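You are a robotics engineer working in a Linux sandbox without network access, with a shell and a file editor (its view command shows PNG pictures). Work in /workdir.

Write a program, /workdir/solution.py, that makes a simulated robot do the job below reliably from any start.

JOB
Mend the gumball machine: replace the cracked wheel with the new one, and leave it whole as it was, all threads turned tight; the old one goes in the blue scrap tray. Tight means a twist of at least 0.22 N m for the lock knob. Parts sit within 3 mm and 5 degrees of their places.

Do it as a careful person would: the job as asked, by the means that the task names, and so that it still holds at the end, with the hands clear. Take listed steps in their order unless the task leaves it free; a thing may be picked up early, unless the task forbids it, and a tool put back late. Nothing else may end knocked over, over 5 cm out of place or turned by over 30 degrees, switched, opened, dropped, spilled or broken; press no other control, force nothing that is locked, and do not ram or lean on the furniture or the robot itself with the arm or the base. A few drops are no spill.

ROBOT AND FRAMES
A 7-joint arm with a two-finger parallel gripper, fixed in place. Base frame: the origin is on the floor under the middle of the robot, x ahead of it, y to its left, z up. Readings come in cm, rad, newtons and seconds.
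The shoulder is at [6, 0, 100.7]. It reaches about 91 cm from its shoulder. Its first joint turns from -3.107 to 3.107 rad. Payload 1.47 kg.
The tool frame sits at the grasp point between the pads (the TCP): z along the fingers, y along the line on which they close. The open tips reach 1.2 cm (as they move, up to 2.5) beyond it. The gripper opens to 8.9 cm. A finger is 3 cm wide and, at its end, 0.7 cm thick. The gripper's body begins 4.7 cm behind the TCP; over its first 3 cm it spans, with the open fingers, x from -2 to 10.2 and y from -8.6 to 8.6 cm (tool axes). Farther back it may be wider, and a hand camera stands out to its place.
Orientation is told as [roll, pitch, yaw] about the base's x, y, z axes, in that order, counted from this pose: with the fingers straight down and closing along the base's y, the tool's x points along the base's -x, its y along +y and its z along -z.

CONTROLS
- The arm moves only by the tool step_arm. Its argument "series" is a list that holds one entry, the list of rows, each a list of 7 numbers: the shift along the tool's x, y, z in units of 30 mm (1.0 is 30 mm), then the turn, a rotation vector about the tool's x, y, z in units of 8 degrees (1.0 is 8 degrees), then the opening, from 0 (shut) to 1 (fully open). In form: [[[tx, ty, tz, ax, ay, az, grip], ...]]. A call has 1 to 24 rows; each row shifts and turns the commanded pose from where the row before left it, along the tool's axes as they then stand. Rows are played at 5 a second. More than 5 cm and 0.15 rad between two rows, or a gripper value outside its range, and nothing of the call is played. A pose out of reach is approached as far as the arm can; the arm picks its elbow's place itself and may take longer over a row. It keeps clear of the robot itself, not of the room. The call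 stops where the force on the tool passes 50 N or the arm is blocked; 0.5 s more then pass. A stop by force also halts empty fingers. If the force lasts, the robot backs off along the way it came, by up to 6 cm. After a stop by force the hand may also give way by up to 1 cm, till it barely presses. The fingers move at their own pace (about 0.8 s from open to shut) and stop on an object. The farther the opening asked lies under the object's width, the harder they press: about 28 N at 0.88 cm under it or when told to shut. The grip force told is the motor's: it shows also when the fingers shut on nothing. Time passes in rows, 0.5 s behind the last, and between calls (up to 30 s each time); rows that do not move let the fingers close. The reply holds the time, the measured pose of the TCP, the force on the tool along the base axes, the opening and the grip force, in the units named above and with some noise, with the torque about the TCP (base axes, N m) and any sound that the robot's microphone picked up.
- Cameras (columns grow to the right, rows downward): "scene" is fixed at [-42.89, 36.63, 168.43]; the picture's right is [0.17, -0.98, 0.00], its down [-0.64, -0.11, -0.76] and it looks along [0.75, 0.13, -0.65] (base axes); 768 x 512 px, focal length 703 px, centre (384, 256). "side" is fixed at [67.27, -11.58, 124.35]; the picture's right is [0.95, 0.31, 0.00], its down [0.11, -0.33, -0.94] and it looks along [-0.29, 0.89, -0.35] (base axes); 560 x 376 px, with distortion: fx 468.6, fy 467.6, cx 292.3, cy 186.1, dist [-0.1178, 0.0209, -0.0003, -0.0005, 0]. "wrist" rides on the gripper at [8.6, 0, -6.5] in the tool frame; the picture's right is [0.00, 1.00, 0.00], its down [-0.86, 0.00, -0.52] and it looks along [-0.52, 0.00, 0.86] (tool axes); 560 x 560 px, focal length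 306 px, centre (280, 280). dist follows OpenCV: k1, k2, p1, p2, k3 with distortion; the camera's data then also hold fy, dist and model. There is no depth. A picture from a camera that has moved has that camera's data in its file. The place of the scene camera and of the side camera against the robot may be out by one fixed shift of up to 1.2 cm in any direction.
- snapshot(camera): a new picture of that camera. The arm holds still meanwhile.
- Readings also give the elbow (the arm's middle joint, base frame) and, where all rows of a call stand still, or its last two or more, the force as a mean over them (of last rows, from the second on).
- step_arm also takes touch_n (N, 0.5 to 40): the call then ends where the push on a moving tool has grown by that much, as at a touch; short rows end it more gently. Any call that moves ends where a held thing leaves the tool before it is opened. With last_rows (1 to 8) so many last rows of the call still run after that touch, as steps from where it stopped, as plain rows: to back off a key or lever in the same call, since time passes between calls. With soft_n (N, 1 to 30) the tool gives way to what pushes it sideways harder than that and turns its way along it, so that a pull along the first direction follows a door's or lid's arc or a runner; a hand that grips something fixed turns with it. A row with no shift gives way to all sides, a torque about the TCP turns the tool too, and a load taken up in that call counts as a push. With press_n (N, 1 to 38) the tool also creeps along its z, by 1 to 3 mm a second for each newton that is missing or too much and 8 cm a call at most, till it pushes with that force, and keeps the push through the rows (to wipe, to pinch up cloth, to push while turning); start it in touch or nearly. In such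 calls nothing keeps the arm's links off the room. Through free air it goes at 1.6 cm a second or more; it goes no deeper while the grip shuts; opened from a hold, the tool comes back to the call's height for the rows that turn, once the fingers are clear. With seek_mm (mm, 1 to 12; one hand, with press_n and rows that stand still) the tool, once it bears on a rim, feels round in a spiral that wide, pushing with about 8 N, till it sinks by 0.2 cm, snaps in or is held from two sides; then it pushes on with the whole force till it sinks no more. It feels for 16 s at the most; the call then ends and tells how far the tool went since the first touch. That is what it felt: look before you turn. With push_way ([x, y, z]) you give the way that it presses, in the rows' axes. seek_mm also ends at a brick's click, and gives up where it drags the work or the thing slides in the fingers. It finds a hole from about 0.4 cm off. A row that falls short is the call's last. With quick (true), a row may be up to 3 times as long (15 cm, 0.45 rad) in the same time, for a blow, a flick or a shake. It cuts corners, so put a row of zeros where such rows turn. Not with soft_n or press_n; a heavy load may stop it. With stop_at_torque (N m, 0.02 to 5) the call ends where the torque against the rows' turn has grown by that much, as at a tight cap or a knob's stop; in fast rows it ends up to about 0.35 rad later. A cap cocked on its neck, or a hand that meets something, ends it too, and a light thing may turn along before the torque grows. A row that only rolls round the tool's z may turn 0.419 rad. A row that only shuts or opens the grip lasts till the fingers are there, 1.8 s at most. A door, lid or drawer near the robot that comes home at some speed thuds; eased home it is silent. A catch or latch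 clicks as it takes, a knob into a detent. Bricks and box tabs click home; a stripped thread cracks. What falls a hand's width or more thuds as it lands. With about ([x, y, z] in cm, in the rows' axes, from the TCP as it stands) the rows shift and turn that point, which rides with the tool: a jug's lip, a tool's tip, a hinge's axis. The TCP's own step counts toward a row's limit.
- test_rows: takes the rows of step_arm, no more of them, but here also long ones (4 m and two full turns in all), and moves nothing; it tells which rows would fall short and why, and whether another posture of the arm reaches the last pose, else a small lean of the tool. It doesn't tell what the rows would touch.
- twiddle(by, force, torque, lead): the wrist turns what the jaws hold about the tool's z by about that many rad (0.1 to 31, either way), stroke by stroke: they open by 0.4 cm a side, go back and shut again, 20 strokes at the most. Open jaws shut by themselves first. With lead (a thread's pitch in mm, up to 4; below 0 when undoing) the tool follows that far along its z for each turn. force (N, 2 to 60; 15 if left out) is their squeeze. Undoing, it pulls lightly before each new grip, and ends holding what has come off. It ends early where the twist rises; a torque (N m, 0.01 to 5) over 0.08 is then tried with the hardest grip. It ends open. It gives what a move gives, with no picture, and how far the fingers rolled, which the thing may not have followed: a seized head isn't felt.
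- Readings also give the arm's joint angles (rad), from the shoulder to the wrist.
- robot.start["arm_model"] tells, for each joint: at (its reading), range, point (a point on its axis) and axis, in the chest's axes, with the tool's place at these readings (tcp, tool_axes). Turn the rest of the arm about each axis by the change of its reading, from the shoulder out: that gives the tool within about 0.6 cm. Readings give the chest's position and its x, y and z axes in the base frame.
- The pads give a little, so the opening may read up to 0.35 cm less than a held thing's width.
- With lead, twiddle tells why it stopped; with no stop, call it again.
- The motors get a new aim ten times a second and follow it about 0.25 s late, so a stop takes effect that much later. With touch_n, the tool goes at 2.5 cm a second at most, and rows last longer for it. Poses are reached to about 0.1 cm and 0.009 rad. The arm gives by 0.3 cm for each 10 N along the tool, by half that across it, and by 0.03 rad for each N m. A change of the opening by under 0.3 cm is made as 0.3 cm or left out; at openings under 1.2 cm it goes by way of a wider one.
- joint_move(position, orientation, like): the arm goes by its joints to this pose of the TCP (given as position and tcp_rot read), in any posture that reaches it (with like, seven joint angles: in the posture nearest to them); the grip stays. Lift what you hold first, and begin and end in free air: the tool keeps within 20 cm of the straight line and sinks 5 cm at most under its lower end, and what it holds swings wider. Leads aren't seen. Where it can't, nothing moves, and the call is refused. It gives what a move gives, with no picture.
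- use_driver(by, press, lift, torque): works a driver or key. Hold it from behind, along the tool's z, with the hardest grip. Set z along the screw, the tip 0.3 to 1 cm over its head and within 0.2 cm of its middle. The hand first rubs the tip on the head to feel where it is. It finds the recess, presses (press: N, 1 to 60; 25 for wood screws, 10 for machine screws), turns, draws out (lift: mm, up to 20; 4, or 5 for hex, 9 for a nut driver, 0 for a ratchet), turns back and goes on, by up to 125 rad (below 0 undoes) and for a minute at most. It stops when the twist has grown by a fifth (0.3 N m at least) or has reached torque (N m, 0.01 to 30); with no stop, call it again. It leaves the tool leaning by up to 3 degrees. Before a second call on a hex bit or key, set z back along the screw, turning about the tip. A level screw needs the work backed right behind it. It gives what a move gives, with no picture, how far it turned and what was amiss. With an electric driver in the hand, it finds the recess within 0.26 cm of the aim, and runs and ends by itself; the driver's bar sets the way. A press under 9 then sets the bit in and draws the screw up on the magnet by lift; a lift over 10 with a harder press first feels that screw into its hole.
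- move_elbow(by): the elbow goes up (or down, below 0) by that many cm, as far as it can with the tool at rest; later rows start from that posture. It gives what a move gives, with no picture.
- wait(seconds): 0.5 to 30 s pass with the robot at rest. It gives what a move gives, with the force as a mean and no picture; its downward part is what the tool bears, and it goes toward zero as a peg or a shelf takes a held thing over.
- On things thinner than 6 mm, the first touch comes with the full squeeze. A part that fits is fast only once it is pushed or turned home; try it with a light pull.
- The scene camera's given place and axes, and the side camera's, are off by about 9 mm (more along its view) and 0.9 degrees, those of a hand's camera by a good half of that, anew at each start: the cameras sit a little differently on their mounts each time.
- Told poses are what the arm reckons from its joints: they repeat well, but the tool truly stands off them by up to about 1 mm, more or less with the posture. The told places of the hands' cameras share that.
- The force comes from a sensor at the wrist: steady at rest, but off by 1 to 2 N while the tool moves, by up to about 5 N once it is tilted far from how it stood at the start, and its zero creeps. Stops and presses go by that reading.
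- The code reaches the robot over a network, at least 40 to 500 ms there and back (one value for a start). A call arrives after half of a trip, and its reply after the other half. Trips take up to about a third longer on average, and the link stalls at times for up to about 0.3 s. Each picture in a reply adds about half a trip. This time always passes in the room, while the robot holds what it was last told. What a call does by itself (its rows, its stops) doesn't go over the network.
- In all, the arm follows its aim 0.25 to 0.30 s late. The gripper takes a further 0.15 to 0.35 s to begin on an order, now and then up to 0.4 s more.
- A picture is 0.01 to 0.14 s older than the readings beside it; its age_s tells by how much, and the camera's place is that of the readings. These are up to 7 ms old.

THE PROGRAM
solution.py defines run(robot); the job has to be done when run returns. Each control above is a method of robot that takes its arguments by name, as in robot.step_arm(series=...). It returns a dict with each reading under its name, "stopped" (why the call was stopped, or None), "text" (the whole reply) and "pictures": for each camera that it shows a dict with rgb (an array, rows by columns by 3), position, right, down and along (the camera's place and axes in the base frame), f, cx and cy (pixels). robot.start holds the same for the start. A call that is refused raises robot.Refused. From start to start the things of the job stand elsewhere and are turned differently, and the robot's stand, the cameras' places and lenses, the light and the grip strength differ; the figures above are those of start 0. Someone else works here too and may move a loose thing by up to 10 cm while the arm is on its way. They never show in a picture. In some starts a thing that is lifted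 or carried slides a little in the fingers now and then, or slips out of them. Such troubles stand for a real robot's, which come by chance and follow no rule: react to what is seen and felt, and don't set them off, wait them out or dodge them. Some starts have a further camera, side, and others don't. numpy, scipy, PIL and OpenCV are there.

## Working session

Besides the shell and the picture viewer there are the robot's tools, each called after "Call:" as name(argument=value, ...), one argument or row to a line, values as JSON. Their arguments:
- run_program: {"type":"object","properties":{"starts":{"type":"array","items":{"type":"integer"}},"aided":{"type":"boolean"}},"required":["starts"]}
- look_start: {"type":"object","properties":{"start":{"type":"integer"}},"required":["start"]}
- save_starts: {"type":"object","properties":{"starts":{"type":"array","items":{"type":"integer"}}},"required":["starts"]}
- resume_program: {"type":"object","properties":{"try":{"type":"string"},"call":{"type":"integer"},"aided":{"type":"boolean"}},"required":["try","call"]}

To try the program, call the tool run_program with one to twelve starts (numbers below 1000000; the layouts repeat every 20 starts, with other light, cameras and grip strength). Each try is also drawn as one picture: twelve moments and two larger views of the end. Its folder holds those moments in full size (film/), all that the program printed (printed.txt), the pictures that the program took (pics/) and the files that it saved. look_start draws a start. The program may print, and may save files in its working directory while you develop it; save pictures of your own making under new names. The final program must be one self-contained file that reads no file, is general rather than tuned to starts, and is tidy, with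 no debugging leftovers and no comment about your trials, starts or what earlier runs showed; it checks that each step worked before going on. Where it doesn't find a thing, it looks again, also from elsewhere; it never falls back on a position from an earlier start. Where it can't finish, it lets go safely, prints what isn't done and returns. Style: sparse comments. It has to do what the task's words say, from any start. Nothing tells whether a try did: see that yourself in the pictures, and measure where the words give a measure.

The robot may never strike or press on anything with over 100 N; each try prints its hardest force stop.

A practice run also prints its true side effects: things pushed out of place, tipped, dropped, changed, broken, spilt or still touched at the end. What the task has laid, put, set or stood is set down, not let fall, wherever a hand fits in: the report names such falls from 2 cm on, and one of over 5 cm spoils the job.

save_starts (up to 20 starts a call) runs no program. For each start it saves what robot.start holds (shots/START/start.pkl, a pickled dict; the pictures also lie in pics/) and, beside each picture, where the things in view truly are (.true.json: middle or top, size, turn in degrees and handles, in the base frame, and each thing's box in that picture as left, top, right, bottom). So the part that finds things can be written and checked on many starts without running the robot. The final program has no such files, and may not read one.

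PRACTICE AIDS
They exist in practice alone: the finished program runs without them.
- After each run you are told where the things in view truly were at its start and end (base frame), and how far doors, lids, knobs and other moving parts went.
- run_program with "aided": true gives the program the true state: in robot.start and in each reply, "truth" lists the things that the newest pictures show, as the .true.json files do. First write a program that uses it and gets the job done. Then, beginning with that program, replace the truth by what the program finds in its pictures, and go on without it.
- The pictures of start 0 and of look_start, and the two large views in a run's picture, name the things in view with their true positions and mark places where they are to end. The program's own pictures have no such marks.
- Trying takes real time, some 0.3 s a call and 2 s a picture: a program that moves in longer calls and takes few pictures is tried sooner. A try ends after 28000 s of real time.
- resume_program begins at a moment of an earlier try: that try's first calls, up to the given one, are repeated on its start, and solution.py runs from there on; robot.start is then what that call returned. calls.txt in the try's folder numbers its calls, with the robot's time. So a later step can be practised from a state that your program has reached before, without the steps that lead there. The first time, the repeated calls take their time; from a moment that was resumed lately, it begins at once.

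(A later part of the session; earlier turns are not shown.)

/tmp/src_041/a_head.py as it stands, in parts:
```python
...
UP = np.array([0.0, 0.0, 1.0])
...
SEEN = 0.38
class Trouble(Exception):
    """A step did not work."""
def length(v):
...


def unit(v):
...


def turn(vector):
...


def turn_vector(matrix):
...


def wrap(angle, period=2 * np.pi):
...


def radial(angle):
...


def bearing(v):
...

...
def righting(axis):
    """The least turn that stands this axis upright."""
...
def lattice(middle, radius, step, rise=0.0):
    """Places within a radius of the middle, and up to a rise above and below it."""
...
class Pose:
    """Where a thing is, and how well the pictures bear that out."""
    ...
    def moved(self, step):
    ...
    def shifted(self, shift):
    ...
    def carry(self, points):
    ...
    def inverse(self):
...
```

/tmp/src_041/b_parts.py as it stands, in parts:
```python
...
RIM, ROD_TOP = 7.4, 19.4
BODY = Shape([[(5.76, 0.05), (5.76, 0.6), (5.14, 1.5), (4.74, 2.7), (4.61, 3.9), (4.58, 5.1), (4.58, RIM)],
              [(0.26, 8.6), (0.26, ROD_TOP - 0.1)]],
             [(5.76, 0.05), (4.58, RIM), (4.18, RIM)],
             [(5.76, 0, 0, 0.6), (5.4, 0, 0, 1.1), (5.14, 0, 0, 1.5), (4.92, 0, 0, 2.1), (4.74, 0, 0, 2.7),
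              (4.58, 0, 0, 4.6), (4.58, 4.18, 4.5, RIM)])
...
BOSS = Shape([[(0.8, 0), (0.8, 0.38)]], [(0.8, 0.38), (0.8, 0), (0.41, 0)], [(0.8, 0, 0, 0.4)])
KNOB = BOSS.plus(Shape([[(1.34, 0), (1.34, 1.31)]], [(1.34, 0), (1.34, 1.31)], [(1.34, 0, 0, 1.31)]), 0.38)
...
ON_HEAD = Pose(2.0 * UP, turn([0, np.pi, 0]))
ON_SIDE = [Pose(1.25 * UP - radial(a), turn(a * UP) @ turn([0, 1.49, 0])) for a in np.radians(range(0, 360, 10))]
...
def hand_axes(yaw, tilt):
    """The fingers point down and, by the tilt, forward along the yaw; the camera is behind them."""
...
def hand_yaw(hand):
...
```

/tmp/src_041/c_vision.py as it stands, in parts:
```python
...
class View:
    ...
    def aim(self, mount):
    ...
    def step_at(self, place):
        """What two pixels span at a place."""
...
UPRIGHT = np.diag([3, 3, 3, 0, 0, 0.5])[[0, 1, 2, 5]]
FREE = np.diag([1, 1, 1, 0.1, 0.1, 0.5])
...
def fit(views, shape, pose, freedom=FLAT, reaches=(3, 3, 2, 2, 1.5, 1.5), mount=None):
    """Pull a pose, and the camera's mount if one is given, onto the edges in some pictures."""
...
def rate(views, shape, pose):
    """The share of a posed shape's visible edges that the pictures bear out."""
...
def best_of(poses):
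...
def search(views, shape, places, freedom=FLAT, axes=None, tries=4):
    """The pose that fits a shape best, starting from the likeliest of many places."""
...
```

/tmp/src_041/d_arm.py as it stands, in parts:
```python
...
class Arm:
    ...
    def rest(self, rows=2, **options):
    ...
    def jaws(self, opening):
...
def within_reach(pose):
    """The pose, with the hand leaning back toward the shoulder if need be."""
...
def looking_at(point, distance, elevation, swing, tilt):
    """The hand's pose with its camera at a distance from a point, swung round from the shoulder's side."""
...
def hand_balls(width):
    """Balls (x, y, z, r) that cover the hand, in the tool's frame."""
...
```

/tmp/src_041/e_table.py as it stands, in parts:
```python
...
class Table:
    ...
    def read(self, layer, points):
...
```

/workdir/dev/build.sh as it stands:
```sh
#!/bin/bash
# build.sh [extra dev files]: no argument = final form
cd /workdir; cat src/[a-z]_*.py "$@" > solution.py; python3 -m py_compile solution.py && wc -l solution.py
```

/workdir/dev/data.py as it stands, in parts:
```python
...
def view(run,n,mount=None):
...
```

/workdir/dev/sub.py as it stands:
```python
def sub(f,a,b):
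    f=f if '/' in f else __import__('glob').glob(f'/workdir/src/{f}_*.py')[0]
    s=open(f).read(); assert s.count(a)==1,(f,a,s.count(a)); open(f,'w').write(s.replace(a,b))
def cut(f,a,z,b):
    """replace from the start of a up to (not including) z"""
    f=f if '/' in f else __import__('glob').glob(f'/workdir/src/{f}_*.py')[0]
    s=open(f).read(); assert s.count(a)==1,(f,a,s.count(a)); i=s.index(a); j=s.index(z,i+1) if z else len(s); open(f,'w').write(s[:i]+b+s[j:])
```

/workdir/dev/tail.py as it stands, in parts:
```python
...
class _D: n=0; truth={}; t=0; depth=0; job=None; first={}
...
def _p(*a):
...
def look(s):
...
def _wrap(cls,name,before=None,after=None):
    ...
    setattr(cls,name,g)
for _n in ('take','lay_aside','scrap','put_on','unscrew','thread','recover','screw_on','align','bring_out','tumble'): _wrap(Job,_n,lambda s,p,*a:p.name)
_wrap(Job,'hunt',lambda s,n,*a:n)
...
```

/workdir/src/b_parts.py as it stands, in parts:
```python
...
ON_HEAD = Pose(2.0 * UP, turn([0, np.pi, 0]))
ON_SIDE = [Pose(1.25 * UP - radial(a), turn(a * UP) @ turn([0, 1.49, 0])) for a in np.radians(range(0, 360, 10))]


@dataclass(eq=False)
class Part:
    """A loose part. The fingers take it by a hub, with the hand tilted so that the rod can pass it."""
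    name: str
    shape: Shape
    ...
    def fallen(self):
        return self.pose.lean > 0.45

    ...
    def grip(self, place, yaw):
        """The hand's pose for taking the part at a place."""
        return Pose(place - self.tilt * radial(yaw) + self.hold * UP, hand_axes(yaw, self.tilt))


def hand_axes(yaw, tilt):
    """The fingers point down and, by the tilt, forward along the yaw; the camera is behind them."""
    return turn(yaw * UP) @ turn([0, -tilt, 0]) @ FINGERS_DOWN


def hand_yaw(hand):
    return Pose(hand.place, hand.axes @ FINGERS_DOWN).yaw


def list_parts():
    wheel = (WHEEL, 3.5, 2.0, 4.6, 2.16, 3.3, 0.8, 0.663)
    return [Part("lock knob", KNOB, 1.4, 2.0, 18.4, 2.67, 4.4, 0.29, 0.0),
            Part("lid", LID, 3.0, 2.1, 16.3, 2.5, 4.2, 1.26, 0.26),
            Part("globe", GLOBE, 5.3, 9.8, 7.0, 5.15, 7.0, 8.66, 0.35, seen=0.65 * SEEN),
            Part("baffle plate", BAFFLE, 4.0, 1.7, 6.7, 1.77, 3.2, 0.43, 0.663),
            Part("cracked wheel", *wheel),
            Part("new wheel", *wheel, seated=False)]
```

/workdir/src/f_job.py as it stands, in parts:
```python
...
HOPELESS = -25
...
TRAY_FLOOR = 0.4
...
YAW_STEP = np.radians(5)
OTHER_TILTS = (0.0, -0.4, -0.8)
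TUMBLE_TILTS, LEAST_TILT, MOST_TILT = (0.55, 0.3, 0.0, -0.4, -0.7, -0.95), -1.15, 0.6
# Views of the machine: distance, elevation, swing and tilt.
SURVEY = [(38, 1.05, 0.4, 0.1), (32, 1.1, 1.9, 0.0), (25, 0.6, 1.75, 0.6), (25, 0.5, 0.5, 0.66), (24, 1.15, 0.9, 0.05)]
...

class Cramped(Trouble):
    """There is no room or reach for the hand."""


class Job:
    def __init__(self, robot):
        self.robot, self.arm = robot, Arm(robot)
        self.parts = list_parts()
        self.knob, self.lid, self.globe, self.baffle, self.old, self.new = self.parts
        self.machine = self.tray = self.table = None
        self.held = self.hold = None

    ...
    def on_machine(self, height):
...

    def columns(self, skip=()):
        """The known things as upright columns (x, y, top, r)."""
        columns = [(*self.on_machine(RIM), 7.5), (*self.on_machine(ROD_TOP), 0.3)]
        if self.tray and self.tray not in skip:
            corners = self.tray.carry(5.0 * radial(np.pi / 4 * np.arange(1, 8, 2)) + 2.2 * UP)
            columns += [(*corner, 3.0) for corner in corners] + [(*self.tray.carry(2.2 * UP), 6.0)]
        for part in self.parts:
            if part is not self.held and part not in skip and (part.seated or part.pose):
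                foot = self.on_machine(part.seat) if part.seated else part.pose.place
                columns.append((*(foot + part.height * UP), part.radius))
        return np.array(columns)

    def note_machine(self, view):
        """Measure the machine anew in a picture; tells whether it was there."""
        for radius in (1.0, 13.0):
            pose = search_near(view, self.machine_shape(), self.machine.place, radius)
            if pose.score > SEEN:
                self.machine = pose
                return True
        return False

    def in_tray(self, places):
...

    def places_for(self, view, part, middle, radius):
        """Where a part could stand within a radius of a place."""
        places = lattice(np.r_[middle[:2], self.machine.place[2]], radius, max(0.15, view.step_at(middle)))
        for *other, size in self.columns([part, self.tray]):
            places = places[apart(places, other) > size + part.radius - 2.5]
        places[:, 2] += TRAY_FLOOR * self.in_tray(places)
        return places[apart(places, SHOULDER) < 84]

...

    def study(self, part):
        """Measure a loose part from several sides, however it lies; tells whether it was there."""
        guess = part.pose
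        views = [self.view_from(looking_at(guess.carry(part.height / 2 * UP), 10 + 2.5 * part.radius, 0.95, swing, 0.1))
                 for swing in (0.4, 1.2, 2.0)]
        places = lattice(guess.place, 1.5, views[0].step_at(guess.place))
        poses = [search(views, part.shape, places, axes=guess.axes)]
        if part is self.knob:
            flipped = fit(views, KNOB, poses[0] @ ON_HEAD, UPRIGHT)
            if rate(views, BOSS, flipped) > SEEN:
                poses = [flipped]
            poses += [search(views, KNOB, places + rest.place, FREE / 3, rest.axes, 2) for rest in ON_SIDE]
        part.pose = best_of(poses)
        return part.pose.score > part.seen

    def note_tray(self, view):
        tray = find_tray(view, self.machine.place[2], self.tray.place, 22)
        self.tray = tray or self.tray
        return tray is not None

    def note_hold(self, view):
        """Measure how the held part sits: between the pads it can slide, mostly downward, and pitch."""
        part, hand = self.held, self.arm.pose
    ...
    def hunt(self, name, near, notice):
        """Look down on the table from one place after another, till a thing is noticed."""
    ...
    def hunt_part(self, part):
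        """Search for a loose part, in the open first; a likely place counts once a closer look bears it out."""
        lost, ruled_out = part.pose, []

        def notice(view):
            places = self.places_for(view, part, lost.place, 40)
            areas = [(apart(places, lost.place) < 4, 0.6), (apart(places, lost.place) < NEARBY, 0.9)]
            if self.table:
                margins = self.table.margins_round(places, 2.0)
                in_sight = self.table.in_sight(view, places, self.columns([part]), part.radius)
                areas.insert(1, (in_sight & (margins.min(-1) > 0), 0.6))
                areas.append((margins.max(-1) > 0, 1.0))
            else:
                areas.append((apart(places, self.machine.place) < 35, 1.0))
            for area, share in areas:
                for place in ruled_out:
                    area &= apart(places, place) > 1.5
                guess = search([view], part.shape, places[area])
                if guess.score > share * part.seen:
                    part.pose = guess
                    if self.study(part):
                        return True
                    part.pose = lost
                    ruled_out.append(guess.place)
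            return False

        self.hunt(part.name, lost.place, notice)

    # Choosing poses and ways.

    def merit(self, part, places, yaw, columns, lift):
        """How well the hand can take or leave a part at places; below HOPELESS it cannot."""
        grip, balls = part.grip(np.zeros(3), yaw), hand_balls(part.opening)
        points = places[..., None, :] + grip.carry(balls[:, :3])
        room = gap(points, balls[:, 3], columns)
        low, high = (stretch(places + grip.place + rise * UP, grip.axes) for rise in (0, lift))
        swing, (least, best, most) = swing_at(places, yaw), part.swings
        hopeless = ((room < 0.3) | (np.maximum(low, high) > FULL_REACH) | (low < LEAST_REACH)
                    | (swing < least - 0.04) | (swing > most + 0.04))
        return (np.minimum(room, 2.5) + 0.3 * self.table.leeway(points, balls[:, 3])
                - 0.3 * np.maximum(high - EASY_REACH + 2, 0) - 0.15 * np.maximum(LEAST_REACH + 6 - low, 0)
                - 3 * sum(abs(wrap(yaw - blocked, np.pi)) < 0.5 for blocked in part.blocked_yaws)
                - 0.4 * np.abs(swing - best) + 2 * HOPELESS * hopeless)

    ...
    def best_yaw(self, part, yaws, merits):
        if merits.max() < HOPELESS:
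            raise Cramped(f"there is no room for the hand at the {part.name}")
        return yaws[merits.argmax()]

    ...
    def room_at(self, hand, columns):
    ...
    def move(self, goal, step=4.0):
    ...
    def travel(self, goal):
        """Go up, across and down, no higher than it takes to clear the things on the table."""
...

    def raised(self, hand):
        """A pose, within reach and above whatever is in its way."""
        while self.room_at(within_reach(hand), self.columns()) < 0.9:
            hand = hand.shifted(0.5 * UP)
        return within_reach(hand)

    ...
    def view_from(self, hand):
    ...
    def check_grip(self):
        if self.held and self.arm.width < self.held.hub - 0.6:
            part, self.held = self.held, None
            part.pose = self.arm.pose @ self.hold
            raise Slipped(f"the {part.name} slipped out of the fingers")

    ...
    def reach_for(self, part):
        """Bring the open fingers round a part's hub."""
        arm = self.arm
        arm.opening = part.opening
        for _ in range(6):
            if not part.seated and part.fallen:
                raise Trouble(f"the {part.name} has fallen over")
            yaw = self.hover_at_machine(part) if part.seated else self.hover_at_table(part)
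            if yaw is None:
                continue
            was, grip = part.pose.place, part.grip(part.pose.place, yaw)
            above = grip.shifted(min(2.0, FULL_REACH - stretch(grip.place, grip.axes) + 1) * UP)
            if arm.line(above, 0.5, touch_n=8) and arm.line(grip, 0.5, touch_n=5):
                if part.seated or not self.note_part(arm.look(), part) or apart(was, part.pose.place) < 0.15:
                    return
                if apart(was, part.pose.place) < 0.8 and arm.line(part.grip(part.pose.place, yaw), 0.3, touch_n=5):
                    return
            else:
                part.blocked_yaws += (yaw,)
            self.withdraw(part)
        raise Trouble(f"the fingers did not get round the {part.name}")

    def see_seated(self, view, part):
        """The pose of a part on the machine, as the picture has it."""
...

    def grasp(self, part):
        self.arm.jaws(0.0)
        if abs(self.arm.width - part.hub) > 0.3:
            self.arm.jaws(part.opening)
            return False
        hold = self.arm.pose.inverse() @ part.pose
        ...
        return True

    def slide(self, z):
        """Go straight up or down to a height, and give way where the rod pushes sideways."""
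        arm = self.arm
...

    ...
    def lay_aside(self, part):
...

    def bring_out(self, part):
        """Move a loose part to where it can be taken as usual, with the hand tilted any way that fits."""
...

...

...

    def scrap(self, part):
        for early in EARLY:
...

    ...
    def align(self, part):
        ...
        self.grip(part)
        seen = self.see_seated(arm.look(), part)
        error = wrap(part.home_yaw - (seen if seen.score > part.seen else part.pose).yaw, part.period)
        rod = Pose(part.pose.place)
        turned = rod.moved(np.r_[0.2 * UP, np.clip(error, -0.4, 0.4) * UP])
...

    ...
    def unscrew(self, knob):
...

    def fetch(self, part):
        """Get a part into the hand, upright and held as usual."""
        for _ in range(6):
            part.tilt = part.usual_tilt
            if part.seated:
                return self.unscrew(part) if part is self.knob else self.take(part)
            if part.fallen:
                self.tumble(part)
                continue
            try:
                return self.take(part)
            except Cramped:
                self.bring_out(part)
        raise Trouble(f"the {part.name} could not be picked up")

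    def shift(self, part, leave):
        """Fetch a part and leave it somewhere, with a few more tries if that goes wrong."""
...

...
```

```bash
cd /workdir && cat > /tmp/e.py <<'E'
import sys; sys.path.insert(0,'dev')
from sub import *
# align
sub('f','''        seen = self.see_seated(arm.look(), part)
        error = wrap(part.home_yaw - (seen if seen.score > part.seen else part.pose).yaw, part.period)
''','''        # From this low the body hides a wheel's holes.
        seen = self.see_seated(arm.look(), part) if part is self.baffle else part.pose
        error = wrap(part.home_yaw - (seen if seen.score > part.seen else part.pose).yaw, part.period)
''')
# parts
sub('b','return self.pose.lean > 0.45','return self.pose.lean > 1.1')
sub('b','''        return Pose(place - self.tilt * radial(yaw) + self.hold * UP, hand_axes(yaw, self.tilt))
''','''        return Pose(place - self.tilt * radial(yaw) + self.hold * UP, hand_axes(yaw, self.tilt))

    def holds(self, floor):
        """Ways to take the part as it lies: (frame, yaw, width, tilt to leave it with, worth)."""
        if not self.fallen:
            frame = Pose(self.pose.place, righting(self.pose.axes[:, 2]).T)
            return [(frame, yaw, self.hub, self.tilt, -abs(self.tilt)) for yaw in np.radians(range(0, 360, 10))]
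        foot = np.r_[self.pose.carry(self.height / 2 * UP)[:2], floor]
        on_head, wanted = self.pose.lean > 2.9, min(self.pose.lean, MOST_TILT - LEAST_TILT)
        headings, holds = np.arange(0, np.pi, 0.3) if on_head else [bearing(self.pose.axes[:, 2])], []
        for heading, way, along in product(headings, (1, -1), (0.9, 0.0, -0.9)):
            yaw, after = bearing(way * radial(heading)), np.clip(self.tilt + way * wanted, LEAST_TILT, MOST_TILT)
            if along <= 0 or abs(after - self.tilt) < wanted - 0.45:
                after = self.tilt
            worth = 4 * abs(after - self.tilt) - abs(along)
            holds.append((Pose(foot + along * radial(heading)), yaw, self.hub, after, worth))
            if not on_head and not along:
                holds.append((Pose(foot), yaw + np.pi / 2, self.height, self.tilt, -1.5))
        return holds
''')
sub('b','''

@dataclass(eq=False)
class Part:''','''# How far the hand can tilt either way just over the table.
LEAST_TILT, MOST_TILT = -1.15, 0.6


@dataclass(eq=False)
class Part:''')
sub('b','''range(0, 360, 10))]
# How''','''range(0, 360, 10))]
# How''')
sub('f','''OTHER_TILTS = (0.0, -0.4, -0.8)
TUMBLE_TILTS, LEAST_TILT, MOST_TILT = (0.55, 0.3, 0.0, -0.4, -0.7, -0.95), -1.15, 0.6
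''','''OTHER_TILTS = (0.55, 0.3, 0.0, -0.4, -0.7, -0.95)
''')
sub('f','''class Cramped(Trouble):
    """There is no room or reach for the hand."""''','''class Awkward(Trouble):
    """A part lies so that the hand cannot take it as usual."""''')
sub('f','raise Cramped(f"there is no room for the hand at the {part.name}")','raise Awkward(f"there is no room for the hand at the {part.name}")')
sub('f','self.held = self.hold = None','self.held = self.hold = self.held_width = None')
cut('f','    def columns(','    def note_machine(','''    def columns(self, skip=(), snug=False):
        """The known things as upright columns (x, y, top, r); snug ones leave out the coin slot and any margin."""
        def steps(foot, shape):
            return [(*(foot + top * UP), outer - 0.3) for outer, _, _, top in shape.solids]

        columns = steps(self.machine.place, BODY) if snug else [(*self.on_machine(RIM), 7.5)]
        columns.append((*self.on_machine(ROD_TOP), 0.3))
        if self.tray and self.tray not in skip:
            corners = self.tray.carry(5.0 * radial(np.pi / 4 * np.arange(1, 8, 2)) + 2.2 * UP)
            columns += [(*corner, 3.0) for corner in corners] + [(*self.tray.carry(2.2 * UP), 6.0)]
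        for part in self.parts:
            if part is not self.held and part not in skip and (part.seated or part.pose):
                foot = self.on_machine(part.seat) if part.seated else part.pose.place
                columns += snug and steps(foot, part.shape) or [(*(foot + part.height * UP), part.radius - 0.3 * snug)]
        return np.array(columns)

''')
cut('f','    def study(','    def note_tray(','''    def study(self, part):
        """Measure a loose part from several sides, however it lies; tells whether it was there."""
        middle = part.pose.carry(part.height / 2 * UP)
        views = [self.view_from(looking_at(middle, 10 + 2.5 * part.radius, 0.95, swing, 0.1))
                 for swing in (0.4, 1.2, 2.0)]
        places = lattice(np.r_[middle[:2], self.floor_at(middle)], 1.5, views[0].step_at(middle))
        poses = [search(views, part.shape, places, axes=turn(part.pose.yaw * UP))]
        if part is self.knob:
            flipped = fit(views, KNOB, poses[0] @ ON_HEAD, UPRIGHT)
            if rate(views, BOSS, flipped) > SEEN:
                poses = [flipped]
            poses += [search(views, KNOB, places + rest.place, FREE / 3, rest.axes, 2) for rest in ON_SIDE]
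        part.pose = best_of(poses)
        if part.pose.score < 1.5 * part.seen:
            leaning = best_of(search(views, part.shape, places + part.radius * np.sin(lean) * UP, FREE,
                                     turn(lean * radial(heading)), 1)
                              for lean in (0.15, 0.35, 0.6, 0.85) for heading in np.radians(range(0, 360, 45)))
            if leaning.score > part.pose.score + 0.07:
                part.pose = leaning
        return part.pose.score > part.seen

''')
sub('f','''    def places_for(self''','''    def floor_at(self, places):
        return self.machine.place[2] + TRAY_FLOOR * self.in_tray(places)

    def places_for(self''')
sub('f','''        places = lattice(np.r_[middle[:2], self.machine.place[2]], radius, max(0.15, view.step_at(middle)))
''','''        places = lattice(middle, radius, max(0.15, view.step_at(middle)))
''')
sub('f','places[:, 2] += TRAY_FLOOR * self.in_tray(places)','places[:, 2] = self.floor_at(places)')
sub('f','''    def merit(self, part, places, yaw, columns, lift):
        """How well the hand can take or leave a part at places; below HOPELESS it cannot."""
        grip, balls = part.grip(np.zeros(3), yaw), hand_balls(part.opening)
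''','''    def merit(self, part, places, yaw, columns, lift, lean=np.eye(3)):
        """How well the hand can take or leave a part at places; below HOPELESS it cannot."""
        grip, balls = Pose(np.zeros(3), lean) @ part.grip(np.zeros(3), yaw), hand_balls(part.opening)
''')
sub('f','''                    | (swing < least - 0.04) | (swing > most + 0.04))
''','''                    | (swing < least - 0.04) | (swing > most + 0.04)
                    | (points[..., 2] - balls[:, 3] < self.machine.place[2] - 0.2).any(-1))
''')
sub('f','''    def raised(self, hand):
        """A pose, within reach and above whatever is in its way."""
        while self.room_at(within_reach(hand), self.columns()) < 0.9:
            hand = hand.shifted(0.5 * UP)
''','''    def raised(self, hand, way=UP):
        """A pose, within reach and above whatever is in its way."""
        while self.room_at(within_reach(hand), self.columns()) < 0.9:
            hand = hand.shifted(0.5 * way)
''')
sub('f','if self.held and self.arm.width < self.held.hub - 0.6:','if self.held and self.arm.width < self.held_width - 0.6:')
sub('f','''            if not part.seated and part.fallen:
                raise Trouble(f"the {part.name} has fallen over")
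''','''            if not part.seated and (part.pose.lean > 0.05 or part.pose.place[2] > self.floor_at(part.pose.place) + 0.3):
                raise Awkward(f"the {part.name} does not stand on the table")
''')
cut('f','    def grasp(','    def slide(','''    def grasp(self, part, width=None):
        self.arm.jaws(0.0)
        if abs(self.arm.width - (width or part.hub)) > 0.3:
            self.arm.jaws(part.opening)
            return False
        hold = self.arm.pose.inverse() @ part.pose
        self.held, self.hold, self.held_width = part, Pose(hold.place * (1, 0, 1), hold.axes), self.arm.width
        part.blocked_yaws = ()
        return True

''')
cut('f','    def bring_out(','    def scrap(','''    def plan_rescue(self, part):
        """The best grip on a part that lies awkwardly, its width, and the tilt to leave the part with."""
        skip = [part, self.tray] if self.in_tray(part.pose.place) else [part]
        snug, roomy, choices = self.columns(skip, True), self.columns(skip), []
        for part.tilt in OTHER_TILTS:
            for frame, yaw, width, after, worth in part.holds(self.floor_at(part.pose.place)):
                must, may = (self.merit(part, frame.place, yaw, columns, 3.0, frame.axes) for columns in (snug, roomy))
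                choices.append((must + 0.05 * may + worth, frame @ part.grip(np.zeros(3), yaw), width, after))
        merit, *plan = max(choices, key=lambda choice: choice[0])
        if merit < HOPELESS:
            raise Trouble(f"the hand cannot get at the {part.name}")
        return plan

    def rescue(self, part):
        """Move a part to where it can be taken as usual, and turn it toward upright on the way."""
        arm = self.arm
        grip, width, part.tilt = self.plan_rescue(part)
        back, arm.opening = unit(UP - 2 * grip.axes[:, 2]), part.opening
        self.travel(self.raised(grip.shifted(4.5 * back), back))
        if not (arm.line(grip, 0.5, touch_n=5) and self.grasp(part, width)):
            part.blocked_yaws += (hand_yaw(grip),)
        elif part.fallen:
            self.hold = part.grip(np.zeros(3), 0.0).inverse()
        self.move(self.raised(arm.aim.shifted(3.5 * back), back), 1.0)
        if self.held:
            self.lay_aside(part)

''')
cut('f','    def fetch(','    def shift(','''    def fetch(self, part):
        """Get a part into the hand, upright and held as usual."""
        for _ in range(7):
            part.tilt = part.usual_tilt
            if part.seated:
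                return self.unscrew(part) if part is self.knob else self.take(part)
            with suppress(Awkward):
                return self.take(part)
            if not part.pose.lean:
                self.locate(part)
            self.rescue(part)
            self.locate(part)
        raise Trouble(f"the {part.name} could not be picked up")

''')
sub('f','''        self.hunt(part.name, lost.place, notice)
''','''        self.hunt(part.name, lost.place, notice)

    def locate(self, part):
        if not self.study(part):
            self.hunt_part(part)
''')
E
python3 /tmp/e.py && sed -i "s/'bring_out','tumble'/'rescue'/" dev/tail.py && cat >> dev/tail.py <<'E'
_wrap(Job,'plan_rescue',None,lambda s,r,p:'%s yaw %.0f z %s w %s after %s'%(r[0].place,np.degrees(hand_yaw(r[0])),r[0].axes[:,2],r[1],r[2]))
E
cat > dev/t3.py <<'E'

# drop bench: the real job, with the jaws opened at random moments of a carry
class _B: left=None; rng=None; n=0; P=0.4; only=None
_take=Job.take
def take(s,part):
    if _B.rng is None: _B.rng=np.random.default_rng(int(abs(s.machine.place[0])*1e5)%100000)
    seated=part.seated; _B.left=None
    _take(s,part)
    if _B.rng.random()<_B.P and getattr(part,'drops',0)<2: _B.left=_B.rng.uniform(1,22) if seated else _B.rng.uniform(2,42)
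Job.take=take
_line=Arm.line
def line(s,goal,*a,**k):
    j=_D.job
    if j and j.held and _B.left is not None and s.opening==0:
        L=length(goal.place-s.aim.place)
        if L>_B.left and not j.held.seated:
            way=np.r_[goal.place-s.aim.place,turn_vector(goal.axes@s.aim.axes.T)]
            _line(s,s.aim.moved(way*_B.left/L),*a,**k); _B.left=None
            j.held.drops=getattr(j.held,'drops',0)+1
            p=(s.pose@j.hold).place-j.machine.place
            _p('DROP',j.held.name,'off rod %.1f h %.1f'%(length(p[:2]),p[2]))
            s.jaws(j.held.opening); s.jaws(0.0); s.stopped='dropped'; s.aim=s.pose
            return False
        _B.left-=L
    return _line(s,goal,*a,**k)
Arm.line=line
_rel=Job.release
def release(s): _B.left=None; _rel(s)
Job.release=release
_steps=Job.steps
def steps(s):
    return _steps(s)[:-3]+[('start',partial(s.shift,s.knob,s.start_thread))]
Job.steps=steps
E
cat > dev/dr.py <<'E'
"""drops in logs and what became of them"""
import sys,re,glob
for d in sorted(glob.glob(f'/workdir/runs/{int(sys.argv[1]):03d}_*'),key=lambda s:int(s.split('start')[1])):
    out=[]
    for l in open(d+'/log.txt'):
        w=l.split()
        if 'DROP' in l: out.append('\n   %s DROP %s:'%(w[0],' '.join(w[2:])))
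        elif 'left the tool' in l: out.append('\n   %s slip:'%w[0])
        elif 'study ->' in l:
            m=re.search(r'-> (\w).* sc (\S+) yaw \S+ lean (\S+) ERR \[(.*?)\].*tilt (\S+)\)',l)
            if m: out.append('%s%s/%.0f(%s)'%(m[1],m[2][1:],float(m[3]),m[5]))
        elif w[1:2] in (['rescue'],['let_go']): out.append(w[1])
        elif 'grasp -> False' in l: out.append('miss')
    print(d.split('start')[1],' '.join(out)[:900],'\n  ',open(d+'/printed.txt').read().strip().split('\n')[-1][:70])
E
dev/build.sh dev/tail.py dev/t3.py; grep -n 'Cramped\|bring_out\|tumble' src/*.py
```

```text
1702 solution.py
```

```bash
cd /workdir && cat > /tmp/e.py <<'E'
import sys; sys.path.insert(0,'dev')
from sub import *
sub('f','if not part.pose.lean:','if part.pose.lean < 0.05:')
sub('f','''                columns += snug and steps(foot, part.shape) or [(*(foot + part.height * UP), part.radius - 0.3 * snug)]
''','''                whole = [(*(foot + part.height * UP), part.radius - 0.3 * snug)]
                columns += steps(foot, part.shape) if snug and part.shape.solids else whole
''')
E
python3 /tmp/e.py; dev/build.sh dev/tail.py dev/t3.py
```

```text
1703 solution.py
```

Call:
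run_program(
  starts=[61,63,65,66,68,69,72,75,78,79],
  aided=true,
)

```text
start 61: the program ran to its end; ended at 326 s after 214 calls; force stops 0; side effects: none; picture: runs/043_start61/film.png
truly, at the start (base frame, cm): new wheel middle [46.5, 51.1, 75.0], turned 172.0 degrees; baffle plate middle [53.0, 39.6, 81.5], turned -45.0 degrees; clear globe middle [53.0, 39.6, 85.9], turned -45.0 degrees; globe lid middle [53.0, 39.6, 91.3], turned -45.0 degrees; lock knob middle [53.0, 39.6, 93.4], turned -45.0 degrees; cracked wheel middle [53.0, 39.6, 79.6], turned -45.0 degrees; blue scrap tray top [29.9, 62.1, 74.4], turned -33.0 degrees
truly, at the end (base frame, cm): new wheel middle [45.3, 50.5, 75.0], turned 178.0 degrees; baffle plate middle [48.4, 53.5, 75.9], turned -14.0 degrees; clear globe middle [59.5, 54.7, 78.9], turned -14.0 degrees; globe lid middle [40.1, 44.6, 75.0], turned -33.0 degrees; lock knob middle [40.0, 57.6, 75.0], turned 134.0 degrees; cracked wheel middle [53.0, 39.6, 79.6], turned -45.0 degrees; blue scrap tray top [29.9, 62.1, 74.4], turned -33.0 degrees; gumball machine leaflet middle [71.0, 70.9, 87.3], turned -45.0 degrees; blue scrap tray middle [29.9, 62.1, 75.1], turned -33.0 degrees; machine body middle [52.6, 39.2, 83.7], turned -45.0 degrees; folded orange t-shirt middle [27.3, 87.3, 77.1], turned -44.0 degrees; folded orange t-shirt middle [26.4, 86.9, 75.0], turned -46.0 degrees
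Once more, as the baffle plate slipped out of the fingers.
Stopped: the baffle plate is not to be seen. Not done: take the baffle plate off; lay the cracked wheel in the tray; fit the new wheel; fit the baffle plate; fit the globe; fit the lid; start.

start 63: the program ran to its end; ended at 679 s after 462 calls; force stops 0; side effects: gm knob is still touched; picture: runs/043_start63/film.png
truly, at the start (base frame, cm): new wheel middle [26.0, 42.6, 75.0], turned 10.0 degrees; baffle plate middle [42.4, 36.1, 81.5], turned -45.0 degrees; clear globe middle [42.4, 36.1, 85.9], turned -45.0 degrees; globe lid middle [42.4, 36.1, 91.3], turned -45.0 degrees; lock knob middle [42.4, 36.1, 93.4], turned -45.0 degrees; cracked wheel middle [42.4, 36.1, 79.6], turned -45.0 degrees; blue scrap tray top [29.3, 59.3, 74.4], turned -39.0 degrees; machine body middle [42.0, 35.7, 83.7], turned -45.0 degrees
truly, at the end (base frame, cm): new wheel middle [42.4, 36.1, 79.6], turned 75.0 degrees; baffle plate middle [42.4, 36.1, 81.5], turned -45.0 degrees; clear globe middle [42.5, 36.1, 85.9], turned -44.0 degrees; globe lid middle [42.4, 36.0, 91.3], turned -41.0 degrees; lock knob middle [42.4, 36.1, 94.0], turned -35.0 degrees; cracked wheel middle [29.6, 59.4, 75.4], turned -26.0 degrees; blue scrap tray top [29.3, 59.3, 74.4], turned -39.0 degrees; machine body middle [42.0, 35.7, 83.7], turned -45.0 degrees; blue scrap tray middle [29.3, 59.3, 75.1], turned -39.0 degrees; gumball machine leaflet middle [59.1, 69.9, 87.3], turned -39.0 degrees
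Once more, as the baffle plate slipped out of the fingers.
Once more, as the baffle plate slipped out of the fingers.
Once more, as the lock knob slipped out of the fingers.
Once more, as the lock knob slipped out of the fingers.
The machine is mended.

start 65: the program ran to its end; ended at 346 s after 216 calls; force stops 0; side effects: none; picture: runs/043_start65/film.png
truly, at the start (base frame, cm): new wheel middle [36.2, 36.0, 75.0], turned -44.0 degrees; baffle plate middle [49.5, 29.0, 81.5], turned -45.0 degrees; clear globe middle [49.5, 29.0, 85.9], turned -45.0 degrees; globe lid middle [49.5, 29.0, 91.3], turned -45.0 degrees; lock knob middle [49.5, 29.0, 93.4], turned -45.0 degrees; cracked wheel middle [49.5, 29.0, 79.6], turned -45.0 degrees; blue scrap tray top [33.4, 52.8, 74.4], turned -20.0 degrees; machine body middle [49.1, 28.6, 83.7], turned -45.0 degrees
truly, at the end (base frame, cm): new wheel middle [36.2, 36.0, 75.0], turned -44.0 degrees; baffle plate middle [49.5, 29.0, 81.5], turned -45.0 degrees; clear globe middle [48.0, 59.7, 78.9], turned 70.0 degrees; globe lid middle [38.6, 64.0, 75.0], turned 0.0 degrees; lock knob middle [30.5, 41.1, 75.0], turned 122.0 degrees; cracked wheel middle [49.5, 29.0, 79.6], turned -45.0 degrees; blue scrap tray top [33.4, 52.8, 74.4], turned -20.0 degrees; blue scrap tray middle [33.4, 52.8, 75.1], turned -20.0 degrees; folded orange t-shirt middle [23.7, 76.7, 77.1], turned -44.0 degrees; folded orange t-shirt middle [22.9, 76.3, 75.0], turned -46.0 degrees; peg middle [6.4, 67.2, 74.6], turned 50.0 degrees; gumball machine leaflet middle [66.0, 59.2, 87.3], turned -56.0 degrees; machine body middle [49.1, 28.6, 83.7], turned -45.0 degrees; folding card middle [44.1, 92.9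, 88.1], turned -45.0 degrees
truly, parts that move: drawer lock key turns from 0 (shut) to 90 (open) degrees: 0 at the start, 0 to 0 on the way, 0 at the end
Once more, as the globe slipped out of the fingers.
Stopped: the globe is not to be seen. Not done: take the globe off; take the baffle plate off; lay the cracked wheel in the tray; fit the new wheel; fit the baffle plate; fit the globe; fit the lid; start.

start 66: the program ran to its end; ended at 405 s after 273 calls; force stops 0; side effects: gm knob on the floor; picture: runs/043_start66/film.png
truly, at the start (base frame, cm): new wheel middle [25.4, 56.8, 75.0], turned -77.0 degrees; baffle plate middle [35.4, 43.1, 81.5], turned -45.0 degrees; clear globe middle [35.4, 43.1, 85.9], turned -45.0 degrees; globe lid middle [35.4, 43.1, 91.3], turned -45.0 degrees; lock knob middle [35.4, 43.1, 93.4], turned -45.0 degrees; cracked wheel middle [35.4, 43.1, 79.6], turned -45.0 degrees; blue scrap tray top [8.7, 63.5, 74.4], turned -44.0 degrees; blue scrap tray middle [8.7, 63.5, 75.1], turned -44.0 degrees; machine body middle [35.0, 42.7, 83.7], turned -45.0 degrees
truly, at the end (base frame, cm): new wheel middle [25.4, 56.8, 75.0], turned -77.0 degrees; baffle plate middle [35.4, 43.1, 81.5], turned -45.0 degrees; clear globe middle [35.4, 43.1, 85.9], turned -45.0 degrees; globe lid middle [35.4, 43.1, 91.3], turned -45.0 degrees; lock knob middle [111.1, -17.1, 1.3], turned -144.0 degrees; cracked wheel middle [35.4, 43.1, 79.6], turned -45.0 degrees; blue scrap tray top [8.7, 63.5, 74.4], turned -44.0 degrees; machine body middle [35.0, 42.7, 83.7], turned -45.0 degrees; blue scrap tray middle [8.7, 63.5, 75.1], turned -44.0 degrees; gumball machine leaflet middle [57.6, 79.9, 87.3],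 turned -49.0 degrees
truly, parts that move: minus key slides from 0 (shut) to 3 (open) mm: -0 at the start, -0 to -0 on the way, -0 at the end; void key slides from 0 (shut) to 3 (open) mm: -0 at the start, -0 to -0 on the way, -0 at the end; escape key slides from 0 (shut) to 3 (open) mm: -0 at the start, -0 to -0 on the way, -0 at the end; refund key slides from 0 (shut) to 3 (open) mm: -0 at the start, -0 to -0 on the way, -0 at the end; drawer lock key turns from 0 (shut) to 90 (open) degrees: 0 at the start, 0 to 0 on the way, 0 at the end; number 0 key slides from 0 (shut) to 3 (open) mm: -0 at the start, -0 to -0 on the way, -0 at the end
Once more, as the lock knob slipped out of the fingers.
Stopped: the lock knob is not to be seen. Not done: take the lock knob off; take the lid off; take the globe off; take the baffle plate off; lay the cracked wheel in the tray; fit the new wheel; fit the baffle plate; fit the globe; fit the lid; start.

start 68: the program ran to its end; ended at 502 s after 295 calls; force stops 0; side effects: gm plate on the floor; picture: runs/043_start68/film.png
truly, at the start (base frame, cm): new wheel middle [46.4, 42.3, 75.0], turned -47.0 degrees; baffle plate middle [49.5, 29.0, 81.5], turned -45.0 degrees; clear globe middle [49.5, 29.0, 85.9], turned -45.0 degrees; globe lid middle [49.5, 29.0, 91.3], turned -45.0 degrees; lock knob middle [49.5, 29.0, 93.4], turned -45.0 degrees; cracked wheel middle [49.5, 29.0, 79.6], turned -45.0 degrees; blue scrap tray top [33.1, 53.0, 74.4], turned -22.0 degrees; machine body middle [49.1, 28.6, 83.7], turned -45.0 degrees
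truly, at the end (base frame, cm): new wheel middle [46.1, 42.3, 75.0], turned -45.0 degrees; baffle plate middle [-72.2, 96.1, 0.8], turned -151.0 degrees; clear globe middle [58.5, 42.0, 78.9], turned -40.0 degrees; globe lid middle [46.6, 52.0, 75.0], turned -145.0 degrees; lock knob middle [21.5, 54.0, 75.0], turned 162.0 degrees; cracked wheel middle [49.5, 29.0, 79.6], turned -45.0 degrees; blue scrap tray top [33.1, 53.0, 74.4], turned -22.0 degrees; machine body middle [49.1, 28.6, 83.7], turned -44.0 degrees; blue scrap tray middle [33.1, 53.0, 75.1], turned -22.0 degrees
Once more, as the lid slipped out of the fingers.
Once more, as the lid slipped out of the fingers.
Once more, as the baffle plate slipped out of the fingers.
Once more, as the baffle plate could not be gripped.
Stopped: the baffle plate could not be gripped. Not done: take the baffle plate off; lay the cracked wheel in the tray; fit the new wheel; fit the baffle plate; fit the globe; fit the lid; start.

start 69: the program ran to its end; ended at 485 s after 310 calls; force stops 0; side effects: gm globe on the floor; picture: runs/043_start69/film.png
truly, at the start (base frame, cm): new wheel middle [35.2, 58.6, 75.0], turned -72.0 degrees; baffle plate middle [46.0, 46.7, 81.5], turned -45.0 degrees; clear globe middle [46.0, 46.7, 85.9], turned -45.0 degrees; globe lid middle [46.0, 46.7, 91.3], turned -45.0 degrees; lock knob middle [46.0, 46.7, 93.4], turned -45.0 degrees; cracked wheel middle [46.0, 46.7, 79.6], turned -45.0 degrees; blue scrap tray top [19.5, 66.5, 74.4], turned -48.0 degrees
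truly, at the end (base frame, cm): new wheel middle [35.2, 58.6, 75.0], turned -72.0 degrees; baffle plate middle [46.0, 46.7, 81.5], turned -45.0 degrees; clear globe middle [42.7, 40.8, 4.9], turned 84.0 degrees; globe lid middle [33.9, 49.7, 75.0], turned -43.0 degrees; lock knob middle [28.9, 54.7, 75.0], turned 179.0 degrees; cracked wheel middle [46.0, 46.7, 79.6], turned -45.0 degrees; blue scrap tray top [19.5, 66.5, 74.4], turned -48.0 degrees; gumball machine leaflet middle [61.6, 75.8, 87.3], turned -35.0 degrees; blue scrap tray middle [19.5, 66.5, 75.1], turned -48.0 degrees; machine body middle [45.6, 46.3, 83.7], turned -45.0 degrees; folded orange t-shirt middle [20.2, 94.3, 77.1], turned -44.0 degrees; folded orange t-shirt middle [19.4, 93.9, 75.0], turned -46.0 degrees
truly, parts that move: void key slides from 0 (shut) to 3 (open) mm: -0 at the start, -0 to -0 on the way, -0 at the end; number 0 key slides from 0 (shut) to 3 (open) mm: -0 at the start, -0 to -0 on the way, -0 at the end; drawer lock key turns from 0 (shut) to 90 (open) degrees: 0 at the start, 0 to 0 on the way, 0 at the end
Once more, as the globe slipped out of the fingers.
Once more, as the globe is not to be seen.
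Stopped: the globe is not to be seen. Not done: take the globe off; take the baffle plate off; lay the cracked wheel in the tray; fit the new wheel; fit the baffle plate; fit the globe; fit the lid; start.

start 72: the program crashed; ended at 616 s after 377 calls; force stops 0; side effects: gm plate was dropped, not set down; gm globe was dropped, not set down; picture: runs/043_start72/film.png
truly, at the start (base frame, cm): new wheel middle [28.9, 60.1, 75.0], turned -49.0 degrees; baffle plate middle [38.9, 46.7, 81.5], turned -45.0 degrees; clear globe middle [38.9, 46.7, 85.9], turned -45.0 degrees; globe lid middle [38.9, 46.7, 91.3], turned -45.0 degrees; lock knob middle [38.9, 46.7, 93.4], turned -45.0 degrees; cracked wheel middle [38.9, 46.7, 79.6], turned -45.0 degrees; blue scrap tray top [19.5, 72.6, 74.4], turned -61.0 degrees; machine body middle [38.5, 46.3, 83.7], turned -45.0 degrees
truly, at the end (base frame, cm): new wheel middle [38.9, 46.7, 79.6], turned -45.0 degrees; baffle plate middle [38.9, 46.6, 81.5], turned -45.0 degrees; clear globe middle [46.2, 73.3, 78.9], turned -40.0 degrees; globe lid middle [6.0, 72.7, 75.0], turned 16.0 degrees; lock knob middle [12.9, 63.7, 75.0], turned -173.0 degrees; cracked wheel middle [19.6, 72.7, 75.4], turned -25.0 degrees; blue scrap tray top [19.5, 72.6, 74.4], turned -61.0 degrees; gumball machine leaflet middle [59.9, 81.0, 87.3], turned -40.0 degrees; blue scrap tray middle [19.5, 72.6, 75.1], turned -61.0 degrees; machine body middle [38.5, 46.3, 83.7], turned -45.0 degrees; folded orange t-shirt middle [13.1, 94.3, 77.1], turned -44.0 degrees; folded orange t-shirt middle [12.3, 93.9, 75.0], turned -46.0 degrees; folding card middle [33.5, 110.6, 88.1], turned -45.0 degrees
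Once more, as the globe slipped out of the fingers.
Once more, as the baffle plate slipped out of the fingers.
Once more, as the globe slipped out of the fingers.
Traceback (most recent call last):
  File "solution.py", line 1584, in run
    step()
    ~~~~^^
  File "solution.py", line 1531, in refit
    self.shift(part, self.put_on)
    ~~~~~~~~~~^^^^^^^^^^^^^^^^^^^
  File "solution.py", line 1521, in shift
    self.fetch(part)
    ~~~~~~~~~~^^^^^^
  File "solution.py", line 1513, in fetch
    self.rescue(part)
    ~~~~~~~~~~~^^^^^^
  File "solution.py", line 1635, in g
    try: r=f(s,*a,**k)
           ~^^^^^^^^^^
  File "solution.py", line 1301, in rescue
    if not (arm.line(grip, 0.5, touch_n=5) and self.grasp(part, width)):
                                               ~~~~~~~~~~^^^^^^^^^^^^^
  File "solution.py", line 1637, in g
    if after: _p(name,'->',after(s,r,*a))
                           ~~~~~^^^^^^^^
TypeError: <lambda>() takes 3 positional arguments but 4 were given

start 75: the program crashed; ended at 213 s after 125 calls; force stops 0; side effects: gm knob is still touched; picture: runs/043_start75/film.png
truly, at the start (base frame, cm): new wheel middle [32.2, 58.3, 75.0], turned -32.0 degrees; baffle plate middle [35.3, 43.1, 81.5], turned -45.0 degrees; clear globe middle [35.3, 43.1, 85.9], turned -45.0 degrees; globe lid middle [35.3, 43.1, 91.3], turned -45.0 degrees; lock knob middle [35.3, 43.1, 93.4], turned -45.0 degrees; cracked wheel middle [35.3, 43.1, 79.6], turned -45.0 degrees; blue scrap tray top [10.0, 62.4, 74.4], turned -36.0 degrees; machine body middle [35.0, 42.8, 83.7], turned -45.0 degrees
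truly, at the end (base frame, cm): new wheel middle [32.2, 58.3, 75.0], turned -32.0 degrees; baffle plate middle [35.4, 43.2, 81.5], turned -45.0 degrees; clear globe middle [35.4, 43.2, 85.9], turned -45.0 degrees; globe lid middle [35.4, 43.2, 91.3], turned -45.0 degrees; lock knob middle [54.3, 54.2, 75.4], turned 38.0 degrees; blue scrap tray top [10.0, 62.4, 74.4], turned -36.0 degrees; gumball machine leaflet middle [51.4, 73.6, 87.3], turned -42.0 degrees; machine body middle [35.0, 42.8, 83.7], turned -45.0 degrees; blue scrap tray middle [10.0, 62.4, 75.1], turned -36.0 degrees
Once more, as the lock knob slipped out of the fingers.
Traceback (most recent call last):
  File "solution.py", line 1584, in run
    step()
    ~~~~^^
  File "solution.py", line 1521, in shift
    self.fetch(part)
    ~~~~~~~~~~^^^^^^
  File "solution.py", line 1513, in fetch
    self.rescue(part)
    ~~~~~~~~~~~^^^^^^
  File "solution.py", line 1635, in g
    try: r=f(s,*a,**k)
           ~^^^^^^^^^^
  File "solution.py", line 1301, in rescue
    if not (arm.line(grip, 0.5, touch_n=5) and self.grasp(part, width)):
                                               ~~~~~~~~~~^^^^^^^^^^^^^
  File "solution.py", line 1637, in g
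    if after: _p(name,'->',after(s,r,*a))
                           ~~~~~^^^^^^^^
TypeError: <lambda>() takes 3 positional arguments but 4 were given

start 78: the program ran to its end; ended at 264 s after 158 calls; force stops 0; side effects: gm lid on the floor; picture: runs/043_start78/film.png
truly, at the start (base frame, cm): new wheel middle [27.9, 47.5, 75.0], turned -109.0 degrees; baffle plate middle [38.9, 32.5, 81.5], turned -45.0 degrees; clear globe middle [38.9, 32.5, 85.9], turned -45.0 degrees; globe lid middle [38.9, 32.5, 91.3], turned -45.0 degrees; lock knob middle [38.9, 32.5, 93.4], turned -45.0 degrees; cracked wheel middle [38.9, 32.5, 79.6], turned -45.0 degrees; blue scrap tray top [13.4, 54.4, 74.4], turned -45.0 degrees; machine body middle [38.5, 32.1, 83.7], turned -45.0 degrees
truly, at the end (base frame, cm): new wheel middle [27.9, 47.5, 75.0], turned -109.0 degrees; baffle plate middle [38.9, 32.5, 81.5], turned -45.0 degrees; clear globe middle [39.0, 32.5, 85.9], turned -45.0 degrees; globe lid middle [-38.2, 47.6, 1.0], turned -28.0 degrees; lock knob middle [20.9, 44.6, 75.0], turned -174.0 degrees; cracked wheel middle [38.9, 32.5, 79.6], turned -45.0 degrees; blue scrap tray top [13.4, 54.4, 74.4], turned -45.0 degrees; machine body middle [38.5, 32.1, 83.7], turned -45.0 degrees; gumball machine leaflet middle [58.6, 65.5, 87.3], turned -55.0 degrees; blue scrap tray middle [13.4, 54.4, 75.1], turned -45.0 degrees
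Once more, as the lid slipped out of the fingers.
Stopped: the lid is not to be seen. Not done: take the lid off; take the globe off; take the baffle plate off; lay the cracked wheel in the tray; fit the new wheel; fit the baffle plate; fit the globe; fit the lid; start.

start 79: the program ran to its end; ended at 360 s after 202 calls; force stops 0; side effects: none; picture: runs/043_start79/film.png
truly, at the start (base frame, cm): new wheel middle [39.3, 38.7, 75.0], turned 51.0 degrees; baffle plate middle [53.0, 32.5, 81.5], turned -45.0 degrees; clear globe middle [53.0, 32.5, 85.9], turned -45.0 degrees; globe lid middle [53.0, 32.5, 91.3], turned -45.0 degrees; lock knob middle [53.0, 32.5, 93.4], turned -45.0 degrees; cracked wheel middle [53.0, 32.5, 79.6], turned -45.0 degrees; blue scrap tray top [34.8, 57.6, 74.4], turned -68.0 degrees
truly, at the end (base frame, cm): new wheel middle [39.3, 38.7, 75.0], turned 51.0 degrees; baffle plate middle [53.0, 32.5, 81.5], turned -45.0 degrees; clear globe middle [36.6, 69.3, 79.3], turned 66.0 degrees; globe lid middle [36.1, 46.5, 75.0], turned -88.0 degrees; lock knob middle [26.1, 50.5, 75.0], turned -169.0 degrees; cracked wheel middle [53.0, 32.5, 79.6], turned -45.0 degrees; blue scrap tray top [34.8, 57.6, 74.4], turned -68.0 degrees; blue scrap tray middle [34.8, 57.6, 75.1], turned -68.0 degrees; folded orange t-shirt middle [27.3, 80.2, 77.1], turned -44.0 degrees; folded orange t-shirt middle [26.4, 79.8, 75.0], turned -46.0 degrees; peg middle [9.9, 70.7, 74.6], turned 50.0 degrees; gumball machine leaflet middle [66.3, 59.9, 87.3], turned -57.0 degrees; folding card middle [47.6, 96.4, 88.1], turned -45.0 degrees; machine body middle [52.6, 32.1, 83.7], turned -45.0 degrees
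Once more, as the globe slipped out of the fingers.
Stopped: the globe is not to be seen. Not done: take the globe off; take the baffle plate off; lay the cracked wheel in the tray; fit the new wheel; fit the baffle plate; fit the globe; fit the lid; start.
```

```bash
cd /workdir && python3 dev/dr.py 43
```

```text
61 
   251 DROP baffle plate off rod 14.5 h 20.5: F.23/0(16) F.09/0(16) let_go 
   Stopped: the baffle plate is not to be seen. Not done: take the baffle
63 
   374 DROP baffle plate off rod 19.0 h 12.7: T.77/0(0) 
   412 DROP baffle plate off rod 14.3 h 9.4: T.80/0(0) 
   585 DROP lock knob off rod 24.7 h 13.0: T.67/0(0) 
   624 DROP lock knob off rod 24.7 h 8.3: T.69/0(0) 
   The machine is mended.
65 
   216 DROP globe off rod 16.1 h 20.0: F.22/0(99) F.17/0(99) F.15/0(100) F.06/0(100) F.16/0(100) let_go 
   Stopped: the globe is not to be seen. Not done: take the globe off; ta
66 
   144 slip: F.27/87(85) F.20/85(85) F.13/86(85) F.21/85(85) F.22/86(85) F.12/86(85) F.26/17(85) F.18/85(85) F.23/85(85) F.18/85(85) F.22/85(85) F.26/86(85) F.13/85(85) F.22/85(85) let_go 
   Stopped: the lock knob is not to be seen. Not done: take the lock knob
68 
   205 DROP lid off rod 14.0 h 20.5: T.83/0(0) 
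   250 DROP lid off rod 22.6 h 4.3: T.83/0(0) 
   370 DROP baffle plate off rod 1.1 h 20.7: miss miss miss let_go miss miss miss let_go 
   Stopped: the baffle plate could not be gripped. Not done: take the baf
69 
   217 DROP globe off rod 15.9 h 16.1: F.07/0(121) T.30/0(121) miss miss F.09/0(100) F.10/0(100) let_go F.10/0(100) F.13/0(100) let_go 
   Stopped: the globe is not to be seen. Not done: take the globe off; ta
72 
   232 DROP globe off rod 9.4 h 21.7: T.39/0(0) 
   320 DROP baffle plate off rod 12.5 h 14.7: T.72/0(0) 
   556 DROP globe off rod 17.6 h 20.4: T.29/0(121) T.29/0(121) rescue 
   614 slip: 
   TypeError: <lambda>() takes 3 positional arguments but 4 were given
75 
   179 slip: T.58/86(85) rescue 
   TypeError: <lambda>() takes 3 positional arguments but 4 were given
78 
   184 DROP lid off rod 7.2 h 20.6: F.12/0(180) F.10/0(180) let_go 
   Stopped: the lid is not to be seen. Not done: take the lid off; take t
79 
   249 DROP globe off rod 15.8 h 20.0: F.10/0(80) F.16/0(80) F.17/0(80) let_go 
   Stopped: the globe is not to be seen. Not done: take the globe off; ta
```

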